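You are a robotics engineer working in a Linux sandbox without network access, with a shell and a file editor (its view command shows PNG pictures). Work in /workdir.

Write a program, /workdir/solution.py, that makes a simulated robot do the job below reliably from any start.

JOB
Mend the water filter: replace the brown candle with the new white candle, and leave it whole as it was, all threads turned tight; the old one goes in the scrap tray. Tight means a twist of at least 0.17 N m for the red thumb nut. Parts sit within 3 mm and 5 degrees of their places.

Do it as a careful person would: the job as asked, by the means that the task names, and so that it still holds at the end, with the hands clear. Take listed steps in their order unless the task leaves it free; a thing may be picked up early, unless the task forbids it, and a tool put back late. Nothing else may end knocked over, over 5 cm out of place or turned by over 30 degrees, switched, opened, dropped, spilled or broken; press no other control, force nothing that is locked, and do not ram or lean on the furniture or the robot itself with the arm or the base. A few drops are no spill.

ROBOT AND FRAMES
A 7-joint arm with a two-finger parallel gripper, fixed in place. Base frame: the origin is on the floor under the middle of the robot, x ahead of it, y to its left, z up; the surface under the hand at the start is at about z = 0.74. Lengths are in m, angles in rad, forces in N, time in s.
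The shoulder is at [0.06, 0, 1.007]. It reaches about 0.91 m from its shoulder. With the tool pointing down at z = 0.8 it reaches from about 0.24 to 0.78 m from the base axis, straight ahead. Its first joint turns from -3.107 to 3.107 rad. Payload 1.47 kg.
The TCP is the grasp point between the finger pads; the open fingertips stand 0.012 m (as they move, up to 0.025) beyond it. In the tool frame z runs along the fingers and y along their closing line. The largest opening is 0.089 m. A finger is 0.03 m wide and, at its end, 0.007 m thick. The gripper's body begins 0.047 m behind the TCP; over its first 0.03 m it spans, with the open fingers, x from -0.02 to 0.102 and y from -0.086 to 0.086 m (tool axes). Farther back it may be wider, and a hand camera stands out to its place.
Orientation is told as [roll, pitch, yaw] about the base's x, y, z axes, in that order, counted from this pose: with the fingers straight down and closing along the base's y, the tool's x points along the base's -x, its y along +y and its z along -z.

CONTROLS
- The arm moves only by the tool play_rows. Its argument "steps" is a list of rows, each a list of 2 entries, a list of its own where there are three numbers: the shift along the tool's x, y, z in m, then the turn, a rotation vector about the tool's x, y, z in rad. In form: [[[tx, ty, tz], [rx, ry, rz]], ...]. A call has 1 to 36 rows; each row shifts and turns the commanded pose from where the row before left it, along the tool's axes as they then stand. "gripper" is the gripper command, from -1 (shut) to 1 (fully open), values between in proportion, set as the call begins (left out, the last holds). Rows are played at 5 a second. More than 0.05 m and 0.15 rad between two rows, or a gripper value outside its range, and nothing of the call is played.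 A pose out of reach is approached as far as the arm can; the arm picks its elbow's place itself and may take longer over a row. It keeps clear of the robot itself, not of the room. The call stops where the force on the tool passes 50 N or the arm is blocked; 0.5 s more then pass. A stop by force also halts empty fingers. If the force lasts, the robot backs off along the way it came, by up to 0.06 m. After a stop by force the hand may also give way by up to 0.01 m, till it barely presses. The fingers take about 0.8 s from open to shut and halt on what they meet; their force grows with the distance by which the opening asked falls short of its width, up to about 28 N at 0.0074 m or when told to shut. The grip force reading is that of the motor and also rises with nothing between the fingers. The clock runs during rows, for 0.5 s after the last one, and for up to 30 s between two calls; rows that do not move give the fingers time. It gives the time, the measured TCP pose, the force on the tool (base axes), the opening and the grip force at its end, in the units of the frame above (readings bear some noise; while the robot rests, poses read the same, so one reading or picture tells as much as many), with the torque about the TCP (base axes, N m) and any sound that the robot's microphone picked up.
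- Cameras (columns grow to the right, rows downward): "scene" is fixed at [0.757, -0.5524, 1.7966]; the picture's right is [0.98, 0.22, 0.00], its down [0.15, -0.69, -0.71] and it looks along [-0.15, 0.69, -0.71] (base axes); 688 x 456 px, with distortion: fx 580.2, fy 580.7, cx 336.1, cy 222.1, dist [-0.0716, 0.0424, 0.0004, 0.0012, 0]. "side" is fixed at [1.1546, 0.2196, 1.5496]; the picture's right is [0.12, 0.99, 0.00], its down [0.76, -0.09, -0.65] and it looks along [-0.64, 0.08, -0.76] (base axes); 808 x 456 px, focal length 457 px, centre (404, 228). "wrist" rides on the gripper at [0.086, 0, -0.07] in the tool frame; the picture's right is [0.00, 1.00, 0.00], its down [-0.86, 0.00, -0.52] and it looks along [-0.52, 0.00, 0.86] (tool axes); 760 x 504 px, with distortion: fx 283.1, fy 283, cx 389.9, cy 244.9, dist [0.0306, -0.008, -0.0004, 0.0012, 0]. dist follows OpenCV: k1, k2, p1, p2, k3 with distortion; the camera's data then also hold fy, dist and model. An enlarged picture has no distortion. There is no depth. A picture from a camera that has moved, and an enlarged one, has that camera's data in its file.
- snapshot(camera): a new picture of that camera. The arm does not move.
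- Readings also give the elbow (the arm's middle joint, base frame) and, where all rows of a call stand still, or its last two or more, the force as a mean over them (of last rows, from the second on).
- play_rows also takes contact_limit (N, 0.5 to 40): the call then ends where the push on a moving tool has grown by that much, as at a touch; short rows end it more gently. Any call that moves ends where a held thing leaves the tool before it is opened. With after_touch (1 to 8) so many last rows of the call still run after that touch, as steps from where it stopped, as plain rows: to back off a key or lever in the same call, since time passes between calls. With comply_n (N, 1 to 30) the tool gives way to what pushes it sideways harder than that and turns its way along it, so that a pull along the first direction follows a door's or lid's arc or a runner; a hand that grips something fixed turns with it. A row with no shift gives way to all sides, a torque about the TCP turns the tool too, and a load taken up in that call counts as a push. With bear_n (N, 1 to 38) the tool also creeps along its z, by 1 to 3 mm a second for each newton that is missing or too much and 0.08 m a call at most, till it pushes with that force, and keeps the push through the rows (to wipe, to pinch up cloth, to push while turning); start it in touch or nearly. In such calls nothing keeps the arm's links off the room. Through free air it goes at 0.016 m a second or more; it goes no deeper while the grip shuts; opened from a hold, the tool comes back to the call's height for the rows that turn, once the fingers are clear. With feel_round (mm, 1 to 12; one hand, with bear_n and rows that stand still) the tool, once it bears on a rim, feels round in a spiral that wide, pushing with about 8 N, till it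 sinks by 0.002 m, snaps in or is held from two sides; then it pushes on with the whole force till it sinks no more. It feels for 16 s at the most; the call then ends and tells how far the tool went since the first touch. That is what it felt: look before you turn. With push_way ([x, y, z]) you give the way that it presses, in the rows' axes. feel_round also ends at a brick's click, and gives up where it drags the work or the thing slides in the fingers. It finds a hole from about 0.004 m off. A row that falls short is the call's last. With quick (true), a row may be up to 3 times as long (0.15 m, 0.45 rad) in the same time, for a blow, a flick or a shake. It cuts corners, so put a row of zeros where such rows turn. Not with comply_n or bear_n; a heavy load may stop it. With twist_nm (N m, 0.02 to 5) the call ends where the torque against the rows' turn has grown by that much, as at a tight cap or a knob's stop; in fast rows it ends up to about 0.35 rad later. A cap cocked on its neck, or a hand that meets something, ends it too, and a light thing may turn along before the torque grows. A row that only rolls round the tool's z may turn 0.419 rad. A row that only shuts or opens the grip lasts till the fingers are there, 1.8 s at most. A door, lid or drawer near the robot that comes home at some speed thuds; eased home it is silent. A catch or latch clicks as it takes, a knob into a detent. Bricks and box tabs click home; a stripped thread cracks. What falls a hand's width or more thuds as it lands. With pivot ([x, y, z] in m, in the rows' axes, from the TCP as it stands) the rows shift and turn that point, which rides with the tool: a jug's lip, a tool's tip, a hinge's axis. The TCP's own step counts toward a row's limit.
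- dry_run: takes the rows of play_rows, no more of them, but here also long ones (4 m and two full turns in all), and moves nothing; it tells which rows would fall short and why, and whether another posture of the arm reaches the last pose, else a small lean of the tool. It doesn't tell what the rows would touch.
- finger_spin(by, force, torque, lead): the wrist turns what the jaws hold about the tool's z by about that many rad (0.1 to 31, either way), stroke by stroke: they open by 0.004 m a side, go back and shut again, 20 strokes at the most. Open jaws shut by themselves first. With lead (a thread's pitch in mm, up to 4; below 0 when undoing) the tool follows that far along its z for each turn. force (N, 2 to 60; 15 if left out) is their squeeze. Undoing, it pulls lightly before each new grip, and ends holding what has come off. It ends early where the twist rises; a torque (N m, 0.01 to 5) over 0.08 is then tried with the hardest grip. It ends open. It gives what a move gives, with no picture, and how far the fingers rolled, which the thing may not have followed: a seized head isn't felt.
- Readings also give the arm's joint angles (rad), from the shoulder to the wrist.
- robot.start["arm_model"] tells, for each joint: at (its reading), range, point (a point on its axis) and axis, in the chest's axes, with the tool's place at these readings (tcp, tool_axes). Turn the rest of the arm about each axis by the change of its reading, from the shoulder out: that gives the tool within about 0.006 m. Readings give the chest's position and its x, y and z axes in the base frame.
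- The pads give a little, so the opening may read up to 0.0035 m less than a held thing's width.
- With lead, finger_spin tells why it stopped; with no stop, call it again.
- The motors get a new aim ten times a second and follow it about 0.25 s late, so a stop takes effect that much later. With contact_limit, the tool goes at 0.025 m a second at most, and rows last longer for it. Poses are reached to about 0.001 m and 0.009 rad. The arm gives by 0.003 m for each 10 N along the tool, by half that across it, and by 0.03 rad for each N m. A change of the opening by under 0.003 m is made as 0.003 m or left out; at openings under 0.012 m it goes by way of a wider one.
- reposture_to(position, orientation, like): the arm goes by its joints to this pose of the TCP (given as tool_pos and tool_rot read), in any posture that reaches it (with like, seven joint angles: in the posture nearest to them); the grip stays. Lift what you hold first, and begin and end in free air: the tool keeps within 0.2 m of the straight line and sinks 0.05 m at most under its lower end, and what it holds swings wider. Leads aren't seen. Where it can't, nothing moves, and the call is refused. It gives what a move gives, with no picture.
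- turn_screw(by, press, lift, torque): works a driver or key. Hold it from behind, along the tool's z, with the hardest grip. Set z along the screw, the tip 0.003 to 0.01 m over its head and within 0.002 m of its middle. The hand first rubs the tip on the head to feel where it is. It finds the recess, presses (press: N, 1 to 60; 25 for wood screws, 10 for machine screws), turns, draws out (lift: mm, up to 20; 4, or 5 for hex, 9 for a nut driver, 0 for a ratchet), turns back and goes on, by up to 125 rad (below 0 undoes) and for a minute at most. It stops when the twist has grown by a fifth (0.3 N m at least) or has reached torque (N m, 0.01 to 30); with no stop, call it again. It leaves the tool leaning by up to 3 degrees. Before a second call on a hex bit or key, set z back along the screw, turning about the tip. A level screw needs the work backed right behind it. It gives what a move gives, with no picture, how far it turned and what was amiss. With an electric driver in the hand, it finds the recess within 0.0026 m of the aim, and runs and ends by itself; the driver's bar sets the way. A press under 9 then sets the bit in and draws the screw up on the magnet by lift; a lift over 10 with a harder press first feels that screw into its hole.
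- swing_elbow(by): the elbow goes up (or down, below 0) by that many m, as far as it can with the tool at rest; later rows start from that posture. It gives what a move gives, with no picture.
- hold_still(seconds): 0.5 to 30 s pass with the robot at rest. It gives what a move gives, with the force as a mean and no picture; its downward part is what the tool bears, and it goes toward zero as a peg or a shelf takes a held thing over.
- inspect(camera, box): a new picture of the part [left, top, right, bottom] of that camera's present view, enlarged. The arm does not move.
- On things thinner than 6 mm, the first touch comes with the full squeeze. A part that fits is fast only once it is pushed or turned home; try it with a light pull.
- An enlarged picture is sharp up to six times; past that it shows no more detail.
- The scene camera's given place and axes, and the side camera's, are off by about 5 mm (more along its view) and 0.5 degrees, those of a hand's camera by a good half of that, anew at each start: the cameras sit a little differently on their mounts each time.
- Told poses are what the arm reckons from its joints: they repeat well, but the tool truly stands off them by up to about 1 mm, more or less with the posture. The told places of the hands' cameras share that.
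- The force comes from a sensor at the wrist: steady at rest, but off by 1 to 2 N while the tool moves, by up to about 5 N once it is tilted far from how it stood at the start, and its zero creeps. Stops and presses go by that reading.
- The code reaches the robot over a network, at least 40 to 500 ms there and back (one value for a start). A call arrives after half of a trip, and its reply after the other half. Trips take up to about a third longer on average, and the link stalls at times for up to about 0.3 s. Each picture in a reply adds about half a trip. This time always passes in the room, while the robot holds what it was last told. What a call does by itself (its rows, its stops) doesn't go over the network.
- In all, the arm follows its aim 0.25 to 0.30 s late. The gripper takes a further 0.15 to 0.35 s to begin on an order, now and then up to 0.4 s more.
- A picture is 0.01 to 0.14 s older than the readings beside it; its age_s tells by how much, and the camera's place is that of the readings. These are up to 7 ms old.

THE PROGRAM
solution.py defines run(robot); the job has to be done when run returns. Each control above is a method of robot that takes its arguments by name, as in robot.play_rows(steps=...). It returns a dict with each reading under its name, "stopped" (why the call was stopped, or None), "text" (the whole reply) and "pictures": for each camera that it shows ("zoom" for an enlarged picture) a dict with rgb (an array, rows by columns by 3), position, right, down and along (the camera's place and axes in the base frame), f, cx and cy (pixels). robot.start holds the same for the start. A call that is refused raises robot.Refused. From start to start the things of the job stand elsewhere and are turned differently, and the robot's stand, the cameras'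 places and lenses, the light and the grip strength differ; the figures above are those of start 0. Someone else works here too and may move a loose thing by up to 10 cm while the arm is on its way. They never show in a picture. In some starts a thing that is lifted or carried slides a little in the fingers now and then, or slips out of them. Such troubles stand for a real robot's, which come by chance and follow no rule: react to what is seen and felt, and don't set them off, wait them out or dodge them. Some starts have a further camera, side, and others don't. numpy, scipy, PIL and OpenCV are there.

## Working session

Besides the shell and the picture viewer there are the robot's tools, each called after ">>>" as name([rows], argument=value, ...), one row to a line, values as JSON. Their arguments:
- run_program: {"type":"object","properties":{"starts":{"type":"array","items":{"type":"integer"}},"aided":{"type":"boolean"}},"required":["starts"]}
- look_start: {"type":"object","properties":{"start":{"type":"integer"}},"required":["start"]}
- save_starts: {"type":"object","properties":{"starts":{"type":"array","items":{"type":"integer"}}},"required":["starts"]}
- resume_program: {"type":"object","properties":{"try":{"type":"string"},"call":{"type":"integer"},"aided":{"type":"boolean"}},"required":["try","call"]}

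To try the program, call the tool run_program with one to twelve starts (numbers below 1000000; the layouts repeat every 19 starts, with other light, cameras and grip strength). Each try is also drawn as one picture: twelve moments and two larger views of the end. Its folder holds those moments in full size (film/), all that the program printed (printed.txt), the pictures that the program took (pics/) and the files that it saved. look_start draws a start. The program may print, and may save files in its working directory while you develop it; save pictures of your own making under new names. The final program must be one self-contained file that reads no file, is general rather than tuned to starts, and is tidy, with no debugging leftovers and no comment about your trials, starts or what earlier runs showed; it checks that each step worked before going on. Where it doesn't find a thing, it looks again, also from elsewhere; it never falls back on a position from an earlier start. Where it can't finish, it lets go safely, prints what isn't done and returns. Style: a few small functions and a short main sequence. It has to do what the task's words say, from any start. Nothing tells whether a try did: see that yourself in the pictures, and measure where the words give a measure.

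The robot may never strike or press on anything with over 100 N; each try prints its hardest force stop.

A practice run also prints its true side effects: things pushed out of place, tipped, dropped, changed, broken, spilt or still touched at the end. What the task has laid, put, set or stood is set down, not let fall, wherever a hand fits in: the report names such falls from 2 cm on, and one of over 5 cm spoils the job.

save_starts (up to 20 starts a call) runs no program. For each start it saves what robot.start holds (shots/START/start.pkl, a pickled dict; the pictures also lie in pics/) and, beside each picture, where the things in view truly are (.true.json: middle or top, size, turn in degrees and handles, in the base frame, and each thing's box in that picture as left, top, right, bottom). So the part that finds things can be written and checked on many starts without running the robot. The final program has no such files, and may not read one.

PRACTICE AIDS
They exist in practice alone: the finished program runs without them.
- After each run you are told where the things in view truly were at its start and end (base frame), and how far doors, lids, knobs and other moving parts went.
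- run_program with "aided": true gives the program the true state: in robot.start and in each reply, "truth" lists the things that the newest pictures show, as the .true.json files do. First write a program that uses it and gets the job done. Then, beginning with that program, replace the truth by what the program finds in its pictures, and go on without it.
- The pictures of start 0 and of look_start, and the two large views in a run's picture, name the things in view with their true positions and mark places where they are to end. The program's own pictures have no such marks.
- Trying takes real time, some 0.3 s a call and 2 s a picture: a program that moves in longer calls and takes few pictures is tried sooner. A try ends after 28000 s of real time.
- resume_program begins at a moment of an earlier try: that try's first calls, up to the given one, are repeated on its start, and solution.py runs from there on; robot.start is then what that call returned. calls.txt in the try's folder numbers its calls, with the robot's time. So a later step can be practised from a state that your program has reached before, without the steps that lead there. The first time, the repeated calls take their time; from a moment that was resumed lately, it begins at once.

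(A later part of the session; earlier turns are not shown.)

>>> run_program(starts=[51,52,53,54,55,56,57,58,59,60], aided=true)

```text
start 51: the program ran to its end; ended at 896 s after 490 calls; force stops 0; side effects: wf nut0 on the floor; picture: runs/027_start51/film.png
truly, at the start (base frame, m): filter base middle [0.476, 0.314, 0.814], turned -22.0 degrees; white candle middle [0.397, 0.442, 0.78], turned -13.0 degrees; filter housing middle [0.479, 0.321, 0.821], turned -22.0 degrees; red thumb nut middle [0.436, 0.338, 0.88], turned -22.0 degrees; red thumb nut middle [0.522, 0.304, 0.88], turned -22.0 degrees; brown candle middle [0.479, 0.321, 0.81], turned -22.0 degrees; scrap tray top [0.625, 0.171, 0.744], turned -18.0 degrees; milk powder sachet middle [0.446, 0.212, 0.748], turned -22.0 degrees; water filter leaflet middle [0.462, 0.612, 0.883], turned -44.0 degrees
truly, at the end (base frame, m): filter base middle [0.476, 0.314, 0.814], turned -22.0 degrees; white candle middle [0.478, 0.321, 0.81], turned 131.0 degrees; filter housing middle [0.479, 0.321, 0.821], turned -22.0 degrees; red thumb nut middle [0.305, 0.133, 0.012], turned 89.0 degrees; red thumb nut middle [0.605, 0.296, 0.747], turned 54.0 degrees; brown candle middle [0.624, 0.171, 0.784], turned -17.0 degrees; scrap tray top [0.625, 0.171, 0.744], turned -18.0 degrees; water filter leaflet middle [0.462, 0.612, 0.883], turned -44.0 degrees; lamp shade middle [0.256, 0.842, 0.979], turned to 0.0 degrees (shut -50.0, open 40.0)
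truly, parts that move: locking tongue turns from 0 (shut) to 60 (open) degrees: -6 at the start, -6 to -6 on the way, -6 at the end; locking tab turns from 0 (shut) to 90 (open) degrees: -0 at the start, -0 to -0 on the way, -0 at the end; cardboard box lid turns from 0 (shut) to 180 (open) degrees: 179.5 at the start, 179.5 to 179.5 on the way, 179.5 at the end; tuck flap turns from 0 (shut) to 90 (open) degrees: 3 at the start, 3 to 3 on the way, 3 at the end; lamp shade turns from -50 (shut) to 40 (open) degrees: 0 at the start, 0 to 0 on the way, 0 at the end; lamp gooseneck turns from -70 (shut) to 70 (open) degrees: -0 at the start, -0 to -0 on the way, -0 at the end; lamp button slides from 0 (shut) to 3 (open) mm: -0 at the start, -0 to -0 on the way, -0 at the end; lamp neck turns from -35 (shut) to 30 (open) degrees: 0.2 at the start, 0.2 to 0.2 on the way, 0.2 at the end
458 The white candle: injected slip. Trying again.
553 The housing: injected slip. Trying again.
601 The housing: it slipped in the fingers. Trying again.
646 The housing: it slipped in the fingers. Trying again.
678 The housing: it is no longer where it was. Trying again.
777 The left nut: injected slip. Trying again.
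893 Stopped: the left nut is nowhere to be seen. Not done: put on the left

start 52: the program ran to its end; ended at 769 s after 370 calls; force stops 0; side effects: none; picture: runs/027_start52/film.png
truly, at the start (base frame, m): filter base middle [0.675, 0.259, 0.814], turned -57.0 degrees; white candle middle [0.553, 0.415, 0.78], turned -60.0 degrees; filter housing middle [0.682, 0.263, 0.821], turned -57.0 degrees; red thumb nut middle [0.656, 0.302, 0.88], turned -57.0 degrees; red thumb nut middle [0.707, 0.225, 0.88], turned -57.0 degrees; brown candle middle [0.682, 0.263, 0.81], turned -57.0 degrees; scrap tray top [0.821, 0.159, 0.744], turned -31.0 degrees
truly, at the end (base frame, m): filter base middle [0.675, 0.259, 0.814], turned -57.0 degrees; white candle middle [0.682, 0.263, 0.81], turned 12.0 degrees; filter housing middle [0.611, 0.474, 0.791], turned -55.0 degrees; red thumb nut middle [0.507, 0.59, 0.747], turned -1.0 degrees; red thumb nut middle [0.573, 0.339, 0.747], turned 172.0 degrees; brown candle middle [0.834, 0.157, 0.784], turned -12.0 degrees; scrap tray top [0.821, 0.159, 0.744], turned -31.0 degrees; water filter leaflet middle [0.627, 0.598, 0.883], turned -42.0 degrees; milk powder sachet middle [0.592, 0.192, 0.748], turned -57.0 degrees; lamp shade middle [0.433, 0.807, 0.979], turned to 0.0 degrees (shut -50.0, open 40.0); milk powder sachet middle [0.712, 0.763, 0.769], turned -54.0 degrees; can of kidney beans middle [0.938, 0.459, 0.908], turned 65.0 degrees
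truly, parts that move: locking tab turns from 0 (shut) to 90 (open) degrees: -0 at the start, -0 to -0 on the way, -0 at the end; locking tongue turns from 0 (shut) to 60 (open) degrees: -6 at the start, -6 to -6 on the way, -6 at the end; lamp shade turns from -50 (shut) to 40 (open) degrees: 0 at the start, 0 to 0 on the way, 0 at the end; lamp gooseneck turns from -70 (shut) to 70 (open) degrees: -0 at the start, -0 to -0 on the way, -0 at the end; lamp neck turns from -35 (shut) to 30 (open) degrees: 0.2 at the start, 0.2 to 0.2 on the way, 0.2 at the end; cardboard box lid turns from 0 (shut) to 180 (open) degrees: 179.5 at the start, 179.5 to 179.5 on the way, 179.5 at the end; tuck flap turns from 0 (shut) to 90 (open) degrees: 3 at the start, 3 to 3 on the way, 3 at the end
225 The left nut: injected slip. Trying again.
371 The right nut: injected slip. Trying again.
423 The housing: injected slip. Trying again.
523 The brown candle: injected slip. Trying again.
633 The white candle: injected slip. Trying again.
738 The housing: injected slip. Trying again.
760 Stopped: the arm does not reach where the housing is or has to go. Not

start 53: the program ran to its end; ended at 577 s after 285 calls; force stops 0; side effects: wf bowl on the floor; picture: runs/027_start53/film.png
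truly, at the start (base frame, m): filter base middle [0.528, 0.283, 0.814], turned -70.0 degrees; white candle middle [0.404, 0.42, 0.78], turned -17.0 degrees; filter housing middle [0.535, 0.286, 0.821], turned -70.0 degrees; red thumb nut middle [0.519, 0.329, 0.88], turned -70.0 degrees; red thumb nut middle [0.551, 0.242, 0.88], turned -70.0 degrees; brown candle middle [0.535, 0.286, 0.81], turned -70.0 degrees; scrap tray top [0.651, 0.133, 0.744], turned -55.0 degrees; milk powder sachet middle [0.432, 0.237, 0.748], turned -70.0 degrees; water filter leaflet middle [0.508, 0.589, 0.883], turned -47.0 degrees
truly, at the end (base frame, m): filter base middle [0.527, 0.282, 0.814], turned -70.0 degrees; white candle middle [0.404, 0.42, 0.78], turned -17.0 degrees; filter housing middle [0.439, -0.063, 0.028], turned 131.0 degrees; red thumb nut middle [0.411, 0.324, 0.747], turned 91.0 degrees; red thumb nut middle [0.492, 0.424, 0.747], turned 125.0 degrees; brown candle middle [0.534, 0.285, 0.81], turned -70.0 degrees; scrap tray top [0.651, 0.133, 0.744], turned -55.0 degrees; lamp neck middle [0.182, 0.871, 0.913], turned to 0.2 degrees (shut -35.0, open 30.0); lamp gooseneck middle [0.229, 0.841, 0.967], turned to -0.0 degrees (shut -70.0, open 70.0); lamp button middle [0.155, 0.824, 0.766], slid to -0.0 (shut 0.0, open 0.003); lamp shade middle [0.292, 0.807, 0.979], turned to 0.0 degrees (shut -50.0, open 40.0); desk lamp middle [0.204, 0.845, 0.808], turned -45.0 degrees; packet of labels middle [0.121, 0.95, 0.746], turned -45.0 degrees; pencil eraser middle [0.172, 0.994, 0.748], turned -53.0 degrees; water filter leaflet middle [0.508, 0.589, 0.883], turned -47.0 degrees
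truly, parts that move: locking tongue turns from 0 (shut) to 60 (open) degrees: -6 at the start, -6 to -6 on the way, -6 at the end; locking tab turns from 0 (shut) to 90 (open) degrees: -0 at the start, -0 to -0 on the way, -0 at the end; cardboard box lid turns from 0 (shut) to 180 (open) degrees: 179.5 at the start, 179.5 to 179.5 on the way, 179.5 at the end; tuck flap turns from 0 (shut) to 90 (open) degrees: 3 at the start, 3 to 3 on the way, 3 at the end; lamp shade turns from -50 (shut) to 40 (open) degrees: 0 at the start, 0 to 0 on the way, 0 at the end; lamp gooseneck turns from -70 (shut) to 70 (open) degrees: -0 at the start, -0 to -0 on the way, -0 at the end; lamp neck turns from -35 (shut) to 30 (open) degrees: 0.2 at the start, 0.2 to 0.2 on the way, 0.2 at the end; lamp button slides from 0 (shut) to 3 (open) mm: -0 at the start, -0 to -0 on the way, -0 at the end
385 The housing: injected slip. Trying again.
573 Stopped: the housing is nowhere to be seen. Not done: take off the hou

start 54: the program ran to its end; ended at 1229 s after 698 calls; force stops 0; side effects: none; picture: runs/027_start54/film.png
truly, at the start (base frame, m): filter base middle [0.579, 0.288, 0.814], turned -46.0 degrees; white candle middle [0.5, 0.397, 0.78], turned -18.0 degrees; filter housing middle [0.584, 0.293, 0.821], turned -46.0 degrees; red thumb nut middle [0.552, 0.327, 0.88], turned -46.0 degrees; red thumb nut middle [0.616, 0.26, 0.88], turned -46.0 degrees; brown candle middle [0.584, 0.293, 0.81], turned -46.0 degrees; scrap tray top [0.713, 0.191, 0.744], turned 145.0 degrees; water filter leaflet middle [0.55, 0.553, 0.883], turned -45.0 degrees; lamp shade middle [0.327, 0.771, 0.979], turned to 0.0 degrees (shut -50.0, open 40.0)
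truly, at the end (base frame, m): filter base middle [0.578, 0.288, 0.814], turned -46.0 degrees; white candle middle [0.584, 0.293, 0.81], turned 70.0 degrees; filter housing middle [0.584, 0.293, 0.821], turned -46.0 degrees; red thumb nut middle [0.551, 0.326, 0.886], turned 160.0 degrees; red thumb nut middle [0.616, 0.26, 0.886], turned 129.0 degrees; brown candle middle [0.713, 0.191, 0.784], turned 151.0 degrees; scrap tray top [0.713, 0.191, 0.744], turned 145.0 degrees; milk powder sachet middle [0.513, 0.173, 0.748], turned -57.0 degrees; scrap tray middle [0.713, 0.191, 0.751], turned 145.0 degrees; water filter leaflet middle [0.55, 0.553, 0.883], turned -45.0 degrees; can of kidney beans middle [0.831, 0.423, 0.908], turned 65.0 degrees; locking tab middle [0.834, 0.531, 1.001], turned to -0.0 degrees (shut 0.0, open 90.0); locking tongue middle [0.826, 0.54, 1.017], turned to -6.0 degrees (shut 0.0, open 60.0); trail meal pouch middle [0.881, 0.456, 0.838], turned -45.0 degrees; tall cardboard box middle [0.894, 0.469, 0.885], turned -45.0 degrees; peanut bag middle [0.911, 0.488, 0.902], turned -45.0 degrees
truly, parts that move: lamp shade turns from -50 (shut) to 40 (open) degrees: 0 at the start, 0 to 0 on the way, 0 at the end; locking tongue turns from 0 (shut) to 60 (open) degrees: -6 at the start, -6 to -6 on the way, -6 at the end; locking tab turns from 0 (shut) to 90 (open) degrees: -0 at the start, -0 to -0 on the way, -0 at the end; cardboard box lid turns from 0 (shut) to 180 (open) degrees: 179.5 at the start, 179.5 to 179.5 on the way, 179.5 at the end; tuck flap turns from 0 (shut) to 90 (open) degrees: 3 at the start, 3 to 3 on the way, 3 at the end; lamp gooseneck turns from -70 (shut) to 70 (open) degrees: -0 at the start, -0 to -0 on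 the way, -0 at the end; lamp neck turns from -35 (shut) to 30 (open) degrees: 0.2 at the start, 0.2 to 0.2 on the way, 0.2 at the end; lamp button slides from 0 (shut) to 3 (open) mm: -0 at the start, -0 to -0 on the way, -0 at the end
407 The brown candle: injected slip. Trying again.
503 The white candle: injected slip. Trying again.
568 The white candle: the fingers met something on their way. Trying again
592 The white candle: the fingers met something on their way. Trying again
616 The white candle: the fingers met something on their way. Trying again
813 The housing: injected slip. Trying again.
959 The left nut: injected slip. Trying again.
1166 The right nut: injected slip. Trying again.
1226 Stopped: test ends. Not done: run down the left nut, run down the righ

start 55: the program ran to its end; ended at 555 s after 243 calls; force stops 0; side effects: wf nut1 on the floor; picture: runs/027_start55/film.png
truly, at the start (base frame, m): filter base middle [0.59, 0.209, 0.814], turned -47.0 degrees; white candle middle [0.46, 0.294, 0.78], turned -55.0 degrees; filter housing middle [0.595, 0.215, 0.821], turned -47.0 degrees; red thumb nut middle [0.564, 0.248, 0.88], turned -47.0 degrees; red thumb nut middle [0.627, 0.181, 0.88], turned -47.0 degrees; brown candle middle [0.595, 0.215, 0.81], turned -47.0 degrees; scrap tray top [0.771, 0.102, 0.744], turned -29.0 degrees; milk powder sachet middle [0.513, 0.103, 0.748], turned -57.0 degrees; water filter leaflet middle [0.55, 0.482, 0.883], turned -45.0 degrees
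truly, at the end (base frame, m): filter base middle [0.59, 0.209, 0.814], turned -47.0 degrees; white candle middle [0.46, 0.294, 0.78], turned -55.0 degrees; filter housing middle [0.595, 0.215, 0.821], turned -47.0 degrees; red thumb nut middle [0.364, 0.32, 0.747], turned 113.0 degrees; red thumb nut middle [0.329, -0.087, 0.012], turned 68.0 degrees; brown candle middle [0.595, 0.215, 0.81], turned -47.0 degrees; scrap tray top [0.771, 0.102, 0.744], turned -29.0 degrees; lamp shade middle [0.327, 0.701, 0.979], turned to 0.0 degrees (shut -50.0, open 40.0); lamp gooseneck middle [0.265, 0.735, 0.967], turned to -0.0 degrees (shut -70.0, open 70.0); lamp neck middle [0.217, 0.765, 0.913], turned to 0.2 degrees (shut -35.0, open 30.0); water filter leaflet middle [0.55, 0.482, 0.883], turned -45.0 degrees; lamp button middle [0.19, 0.718, 0.766], slid to -0.0 (shut 0.0, open 0.003)
truly, parts that move: locking tongue turns from 0 (shut) to 60 (open) degrees: -6 at the start, -6 to -6 on the way, -6 at the end; locking tab turns from 0 (shut) to 90 (open) degrees: -0 at the start, -0 to -0 on the way, -0 at the end; cardboard box lid turns from 0 (shut) to 180 (open) degrees: 179.5 at the start, 179.5 to 179.5 on the way, 179.5 at the end; tuck flap turns from 0 (shut) to 90 (open) degrees: 3 at the start, 3 to 3 on the way, 3 at the end; lamp shade turns from -50 (shut) to 40 (open) degrees: 0 at the start, 0 to 0 on the way, 0 at the end; lamp gooseneck turns from -70 (shut) to 70 (open) degrees: -0 at the start, -0 to -0 on the way, -0 at the end; lamp neck turns from -35 (shut) to 30 (open) degrees: 0.2 at the start, 0.2 to 0.2 on the way, 0.2 at the end; lamp button slides from 0 (shut) to 3 (open) mm: -0 at the start, -0 to -0 on the way, -0 at the end
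232 The left nut: injected slip. Trying again.
387 The right nut: injected slip. Trying again.
552 Stopped: the right nut is nowhere to be seen. Not done: take off the r

start 56: the program ran to its end; ended at 827 s after 458 calls; force stops 0; side effects: none; picture: runs/027_start56/film.png
truly, at the start (base frame, m): filter base middle [0.588, 0.297, 0.814], turned -35.0 degrees; white candle middle [0.506, 0.43, 0.78], turned -36.0 degrees; filter housing middle [0.592, 0.303, 0.821], turned -35.0 degrees; red thumb nut middle [0.554, 0.33, 0.88], turned -35.0 degrees; red thumb nut middle [0.63, 0.277, 0.88], turned -35.0 degrees; brown candle middle [0.592, 0.303, 0.81], turned -35.0 degrees; scrap tray top [0.803, 0.18, 0.744], turned -32.0 degrees
truly, at the end (base frame, m): filter base middle [0.587, 0.295, 0.814], turned -37.0 degrees; white candle middle [0.591, 0.302, 0.81], turned 61.0 degrees; filter housing middle [0.591, 0.302, 0.821], turned 143.0 degrees; red thumb nut middle [0.554, 0.329, 0.886], turned -37.0 degrees; red thumb nut middle [0.628, 0.274, 0.886], turned -173.0 degrees; brown candle middle [0.81, 0.184, 0.784], turned -3.0 degrees; scrap tray top [0.803, 0.18, 0.744], turned -32.0 degrees; milk powder sachet middle [0.533, 0.204, 0.748], turned -35.0 degrees; water filter leaflet middle [0.565, 0.571, 0.883], turned -45.0 degrees; scrap tray middle [0.803, 0.18, 0.751], turned -32.0 degrees; can of kidney beans middle [0.867, 0.459, 0.908], turned 65.0 degrees; locking tab middle [0.87, 0.567, 1.001], turned to -0.0 degrees (shut 0.0, open 90.0); locking tongue middle [0.861, 0.575, 1.017], turned to -6.0 degrees (shut 0.0, open 60.0); tall cardboard box middle [0.929, 0.505, 0.885], turned -45.0 degrees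; peanut bag middle [0.946, 0.523, 0.902], turned -45.0 degrees; crank cap middle [0.986, 0.28, 0.747], turned 38.0 degrees
truly, parts that move: locking tongue turns from 0 (shut) to 60 (open) degrees: -6 at the start, -6 to -6 on the way, -6 at the end; locking tab turns from 0 (shut) to 90 (open) degrees: -0 at the start, -0 to -0 on the way, -0 at the end; cardboard box lid turns from 0 (shut) to 180 (open) degrees: 179.5 at the start, 179.5 to 179.5 on the way, 179.5 at the end; tuck flap turns from 0 (shut) to 90 (open) degrees: 3 at the start, 3 to 3 on the way, 3 at the end; lamp shade turns from -50 (shut) to 40 (open) degrees: 0 at the start, 0 to 0 on the way, 0 at the end; lamp gooseneck turns from -70 (shut) to 70 (open) degrees: -0 at the start, -0 to -0 on the way, -0 at the end
415 The brown candle: injected slip. Trying again.
518 The white candle: injected slip. Trying again.
618 The housing: injected slip. Trying again.
714 The left nut: injected slip. Trying again.
824 Stopped: test ends. Not done: run down the left nut, run down the righ

start 57: the program ran to its end; ended at 1185 s after 642 calls; force stops 0; side effects: wf candle was dropped, not set down; wf bowl was dropped, not set down; picture: runs/027_start57/film.png
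truly, at the start (base frame, m): filter base middle [0.61, 0.288, 0.814], turned -50.0 degrees; white candle middle [0.502, 0.402, 0.78], turned -48.0 degrees; filter housing middle [0.616, 0.293, 0.821], turned -50.0 degrees; red thumb nut middle [0.586, 0.328, 0.88], turned -50.0 degrees; red thumb nut middle [0.646, 0.258, 0.88], turned -50.0 degrees; brown candle middle [0.616, 0.293, 0.81], turned -50.0 degrees; scrap tray top [0.789, 0.211, 0.744], turned -29.0 degrees
truly, at the end (base frame, m): filter base middle [0.606, 0.283, 0.814], turned -50.0 degrees; white candle middle [0.611, 0.288, 0.81], turned -16.0 degrees; filter housing middle [0.611, 0.288, 0.821], turned 129.0 degrees; red thumb nut middle [0.582, 0.323, 0.886], turned 173.0 degrees; red thumb nut middle [0.641, 0.252, 0.886], turned -49.0 degrees; brown candle middle [0.787, 0.21, 0.784], turned -4.0 degrees; scrap tray top [0.789, 0.211, 0.744], turned -29.0 degrees; milk powder sachet middle [0.53, 0.207, 0.748], turned -49.0 degrees; scrap tray middle [0.789, 0.211, 0.751], turned -29.0 degrees; can of kidney beans middle [0.867, 0.458, 0.908], turned 65.0 degrees; water filter leaflet middle [0.576, 0.591, 0.883], turned -42.0 degrees; locking tab middle [0.87, 0.566, 1.001], turned to -0.0 degrees (shut 0.0, open 90.0); locking tongue middle [0.861, 0.575, 1.017], turned to -6.0 degrees (shut 0.0, open 60.0); tall cardboard box middle [0.929, 0.504, 0.885], turned -45.0 degrees; peanut bag middle [0.946, 0.523, 0.902], turned -45.0 degrees; crank cap middle [0.986, 0.279, 0.747], turned 37.0 degrees
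truly, parts that move: locking tongue turns from 0 (shut) to 60 (open) degrees: -6 at the start, -6 to -6 on the way, -6 at the end; locking tab turns from 0 (shut) to 90 (open) degrees: -0 at the start, -0 to -0 on the way, -0 at the end; cardboard box lid turns from 0 (shut) to 180 (open) degrees: 179.5 at the start, 179.5 to 179.5 on the way, 179.5 at the end; tuck flap turns from 0 (shut) to 90 (open) degrees: 3 at the start, 3 to 3 on the way, 3 at the end; lamp shade turns from -50 (shut) to 40 (open) degrees: 0 at the start, 0 to 0 on the way, 0 at the end; lamp gooseneck turns from -70 (shut) to 70 (open) degrees: -0 at the start, -0 to -0 on the way, -0 at the end; lamp button slides from 0 (shut) to 3 (open) mm: -0 at the start, -0 to -0 on the way, -0 at the end; lamp neck turns from -35 (shut) to 30 (open) degrees: 0.2 at the start, 0.2 to 0.2 on the way, 0.2 at the end
190 The left nut: injected slip. Trying again.
376 The housing: injected slip. Trying again.
489 The brown candle: injected slip. Trying again.
584 The white candle: injected slip. Trying again.
623 The white candle: the fingers met something on their way. Trying again
922 The housing: injected slip. Trying again.
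1182 Stopped: test ends. Not done: run down the left nut, run down the righ

start 58: the program ran to its end; ended at 1057 s after 561 calls; force stops 0; side effects: none; picture: runs/027_start58/film.png
truly, at the start (base frame, m): filter base middle [0.566, 0.185, 0.814], turned -42.0 degrees; white candle middle [0.488, 0.342, 0.78], turned -69.0 degrees; filter housing middle [0.572, 0.191, 0.821], turned -42.0 degrees; red thumb nut middle [0.537, 0.221, 0.88], turned -42.0 degrees; red thumb nut middle [0.606, 0.16, 0.88], turned -42.0 degrees; brown candle middle [0.572, 0.191, 0.81], turned -42.0 degrees; scrap tray top [0.748, 0.056, 0.744], turned -22.0 degrees; milk powder sachet middle [0.504, 0.099, 0.748], turned -42.0 degrees
truly, at the end (base frame, m): filter base middle [0.566, 0.185, 0.814], turned -42.0 degrees; white candle middle [0.571, 0.191, 0.81], turned -99.0 degrees; filter housing middle [0.57, 0.191, 0.822], turned 138.0 degrees; red thumb nut middle [0.286, 0.503, 0.751], turned -170.0 degrees; red thumb nut middle [0.461, 0.273, 0.747], turned -60.0 degrees; brown candle middle [0.75, 0.057, 0.784], turned -42.0 degrees; scrap tray top [0.748, 0.056, 0.744], turned -22.0 degrees; lamp shade middle [0.363, 0.736, 0.979], turned to 0.0 degrees (shut -50.0, open 40.0); lamp gooseneck middle [0.301, 0.77, 0.967], turned to -0.0 degrees (shut -70.0, open 70.0); water filter leaflet middle [0.553, 0.524, 0.883], turned -40.0 degrees; lamp neck middle [0.253, 0.801, 0.913], turned to 0.2 degrees (shut -35.0, open 30.0); lamp button middle [0.226, 0.753, 0.766], slid to -0.0 (shut 0.0, open 0.003); desk lamp middle [0.275, 0.774, 0.808], turned -45.0 degrees; packet of labels middle [0.192, 0.88, 0.746], turned -45.0 degrees
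truly, parts that move: locking tongue turns from 0 (shut) to 60 (open) degrees: -6 at the start, -6 to -6 on the way, -6 at the end; locking tab turns from 0 (shut) to 90 (open) degrees: -0 at the start, -0 to -0 on the way, -0 at the end; cardboard box lid turns from 0 (shut) to 180 (open) degrees: 179.5 at the start, 179.5 to 179.5 on the way, 179.5 at the end; tuck flap turns from 0 (shut) to 90 (open) degrees: 3 at the start, 3 to 3 on the way, 3 at the end; lamp shade turns from -50 (shut) to 40 (open) degrees: 0 at the start, 0 to 0 on the way, 0 at the end; lamp gooseneck turns from -70 (shut) to 70 (open) degrees: -0 at the start, -0 to -0 on the way, -0 at the end; lamp neck turns from -35 (shut) to 30 (open) degrees: 0.2 at the start, 0.2 to 0.2 on the way, 0.2 at the end; lamp button slides from 0 (shut) to 3 (open) mm: -0 at the start, -0 to -0 on the way, -0 at the end
391 The housing: injected slip. Trying again.
581 The housing: injected slip. Trying again.
674 The left nut: it is no longer where it was. Trying again.
730 The left nut: injected slip. Trying again.
794 The left nut: it slipped in the fingers. Trying again.
937 The left nut: it is no longer where it was. Trying again.
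953 The left nut: it is no longer where it was. Trying again.
969 The left nut: it is no longer where it was. Trying again.
987 The left nut: it is no longer where it was. Trying again.
1006 The left nut: it is no longer where it was. Trying again.
1026 The left nut: it is no longer where it was. Trying again.
1050 The left nut: it is no longer where it was. Trying again.
1054 Stopped: the left nut would not go to its place. Not done: put on the

start 59: the program ran to its end; ended at 539 s after 202 calls; force stops 0; side effects: none; picture: runs/027_start59/film.png
truly, at the start (base frame, m): filter base middle [0.615, 0.325, 0.814], turned -45.0 degrees; white candle middle [0.477, 0.384, 0.78], turned -47.0 degrees; filter housing middle [0.621, 0.331, 0.821], turned -45.0 degrees; red thumb nut middle [0.588, 0.363, 0.88], turned -45.0 degrees; red thumb nut middle [0.653, 0.298, 0.88], turned -45.0 degrees; brown candle middle [0.621, 0.331, 0.81], turned -45.0 degrees; scrap tray top [0.728, 0.224, 0.744], turned -44.0 degrees
truly, at the end (base frame, m): filter base middle [0.615, 0.325, 0.814], turned -45.0 degrees; white candle middle [0.477, 0.384, 0.78], turned -47.0 degrees; filter housing middle [0.621, 0.331, 0.821], turned -45.0 degrees; red thumb nut middle [0.609, 0.188, 0.747], turned 28.0 degrees; red thumb nut middle [0.607, 0.337, 0.88], turned -172.0 degrees; brown candle middle [0.621, 0.331, 0.81], turned -45.0 degrees; scrap tray top [0.728, 0.224, 0.744], turned -44.0 degrees; lamp shade middle [0.327, 0.842, 0.979], turned to 0.0 degrees (shut -50.0, open 40.0)
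truly, parts that move: locking tongue turns from 0 (shut) to 60 (open) degrees: -6 at the start, -6 to -6 on the way, -6 at the end; locking tab turns from 0 (shut) to 90 (open) degrees: -0 at the start, -0 to -0 on the way, -0 at the end; cardboard box lid turns from 0 (shut) to 180 (open) degrees: 179.5 at the start, 179.5 to 179.5 on the way, 179.5 at the end; tuck flap turns from 0 (shut) to 90 (open) degrees: 3 at the start, 3 to 3 on the way, 3 at the end; lamp shade turns from -50 (shut) to 40 (open) degrees: 0 at the start, 0 to 0 on the way, 0 at the end; lamp gooseneck turns from -70 (shut) to 70 (open) degrees: -0 at the start, -0 to -0 on the way, -0 at the end; lamp neck turns from -35 (shut) to 30 (open) degrees: 0.2 at the start, 0.2 to 0.2 on the way, 0.2 at the end
387 The right nut: injected slip. Trying again.
534 Stopped: the right nut is nowhere to be seen. Not done: take off the r

start 60: the program ran to its end; ended at 459 s after 218 calls; force stops 0; side effects: none; picture: runs/027_start60/film.png
truly, at the start (base frame, m): filter base middle [0.575, 0.162, 0.814], turned -45.0 degrees; white candle middle [0.469, 0.345, 0.78], turned -18.0 degrees; filter housing middle [0.581, 0.167, 0.821], turned -45.0 degrees; red thumb nut middle [0.549, 0.2, 0.88], turned -45.0 degrees; red thumb nut middle [0.613, 0.134, 0.88], turned -45.0 degrees; brown candle middle [0.581, 0.167, 0.81], turned -45.0 degrees; scrap tray top [0.742, 0.034, 0.744], turned -44.0 degrees; water filter leaflet middle [0.517, 0.479, 0.883], turned -47.0 degrees; lamp shade middle [0.327, 0.701, 0.979], turned to 0.0 degrees (shut -50.0, open 40.0); lamp gooseneck middle [0.265, 0.735, 0.967], turned to -0.0 degrees (shut -70.0, open 70.0); milk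 powder sachet middle [0.507, 0.08, 0.748], turned -46.0 degrees; locking tongue middle [0.826, 0.469, 1.017], turned to -6.0 degrees (shut 0.0, open 60.0)
truly, at the end (base frame, m): filter base middle [0.575, 0.162, 0.814], turned -45.0 degrees; white candle middle [0.469, 0.345, 0.78], turned -18.0 degrees; filter housing middle [0.581, 0.167, 0.821], turned -45.0 degrees; red thumb nut middle [0.396, 0.336, 0.747], turned -172.0 degrees; red thumb nut middle [0.554, 0.181, 0.88], turned 119.0 degrees; brown candle middle [0.581, 0.167, 0.81], turned -45.0 degrees; scrap tray top [0.742, 0.034, 0.744], turned -44.0 degrees; lamp shade middle [0.327, 0.701, 0.979], turned to 0.0 degrees (shut -50.0, open 40.0); lamp gooseneck middle [0.265, 0.735, 0.967], turned to -0.0 degrees (shut -70.0, open 70.0); water filter leaflet middle [0.517, 0.479, 0.883], turned -47.0 degrees; lamp neck middle [0.217, 0.765, 0.913], turned to 0.2 degrees (shut -35.0, open 30.0); lamp button middle [0.19, 0.718, 0.766], slid to -0.0 (shut 0.0, open 0.003)
truly, parts that move: lamp shade turns from -50 (shut) to 40 (open) degrees: 0 at the start, 0 to 0 on the way, 0 at the end; lamp gooseneck turns from -70 (shut) to 70 (open) degrees: -0 at the start, -0 to -0 on the way, -0 at the end; locking tongue turns from 0 (shut) to 60 (open) degrees: -6 at the start, -6 to -6 on the way, -6 at the end; locking tab turns from 0 (shut) to 90 (open) degrees: -0 at the start, -0 to -0 on the way, -0 at the end; cardboard box lid turns from 0 (shut) to 180 (open) degrees: 179.5 at the start, 179.5 to 179.5 on the way, 179.5 at the end; tuck flap turns from 0 (shut) to 90 (open) degrees: 3 at the start, 3 to 3 on the way, 3 at the end; lamp neck turns from -35 (shut) to 30 (open) degrees: 0.2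 at the start, 0.2 to 0.2 on the way, 0.2 at the end; lamp button slides from 0 (shut) to 3 (open) mm: -0 at the start, -0 to -0 on the way, -0 at the end
190 The left nut: injected slip. Trying again.
329 The right nut: injected slip. Trying again.
456 Stopped: the right nut is nowhere to be seen. Not done: take off the r
```

```bash
cd /workdir; ls; ls src w; wc -l src/*.py; cat w/build.sh; cat w/sub.py; cat w/after.sh
```

```text
pics
runs
shots
solution.py
src
src_bak1
src_bak2
src_bak3
src_bak4
start0
w
src:
a_shapes.py
b_sight.py
c_arm.py
d_bench.py
e_job.py
z_debug.py
z_exp1.py
z_exp2.py
z_exp3.py
z_inject.py
z_slip.py
z_state.py

w:
after.sh
build.sh
dev.py
fallen.pkl
lib0.py
m.png
m1.png
m2.png
mont.py
moves.py
ortho.py
path.py
recs.py
solution_015.py
solution_clean_a.py
state.py
stats.py
sub.py
t1.py
t10.py
t11.py
t12.py
t13.py
t14.py
t15.py
t16.py
t17.py
t18.py
t19.py
t2.py
t20.py
t21.py
t22.py
t23.py
t24.py
t25.py
t26.py
t27.py
t28.py
t3.py
t4.py
t5.py
t6.py
t7.py
t8.py
t9.py
tw.py
  219 src/a_shapes.py
  220 src/b_sight.py
  152 src/c_arm.py
  171 src/d_bench.py
  527 src/e_job.py
  117 src/z_debug.py
   49 src/z_exp1.py
   34 src/z_exp2.py
   11 src/z_exp3.py
   33 src/z_inject.py
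   30 src/z_slip.py
    8 src/z_state.py
 1571 total
#!/bin/bash
cd /workdir; cat src/[a-y]_*.py > solution.py
for f in "$@"; do cat src/$f.py >> solution.py; done
python3 -c "import ast;ast.parse(open('solution.py').read())" && wc -l solution.py
def sub(f, a, b, n=1):
    f={'A':'a_shapes','B':'b_sight','C':'c_arm','D':'d_bench','E':'e_job','Z':'z_debug'}.get(f,f); f='/workdir/src/%s.py'%f
    s=open(f).read(); assert s.count(a)>=1, (f,a)
    if n==1: assert s.count(a)==1, (f,a,s.count(a))
    open(f,'w').write(s.replace(a,b))
#!/bin/bash
# after.sh RUN PATTERN N
sed -n "/$2/,\$p" /workdir/runs/$1/log.txt | head -${3:-20} | cut -c1-${4:-190} | sed 's/  */ /g'; echo
```

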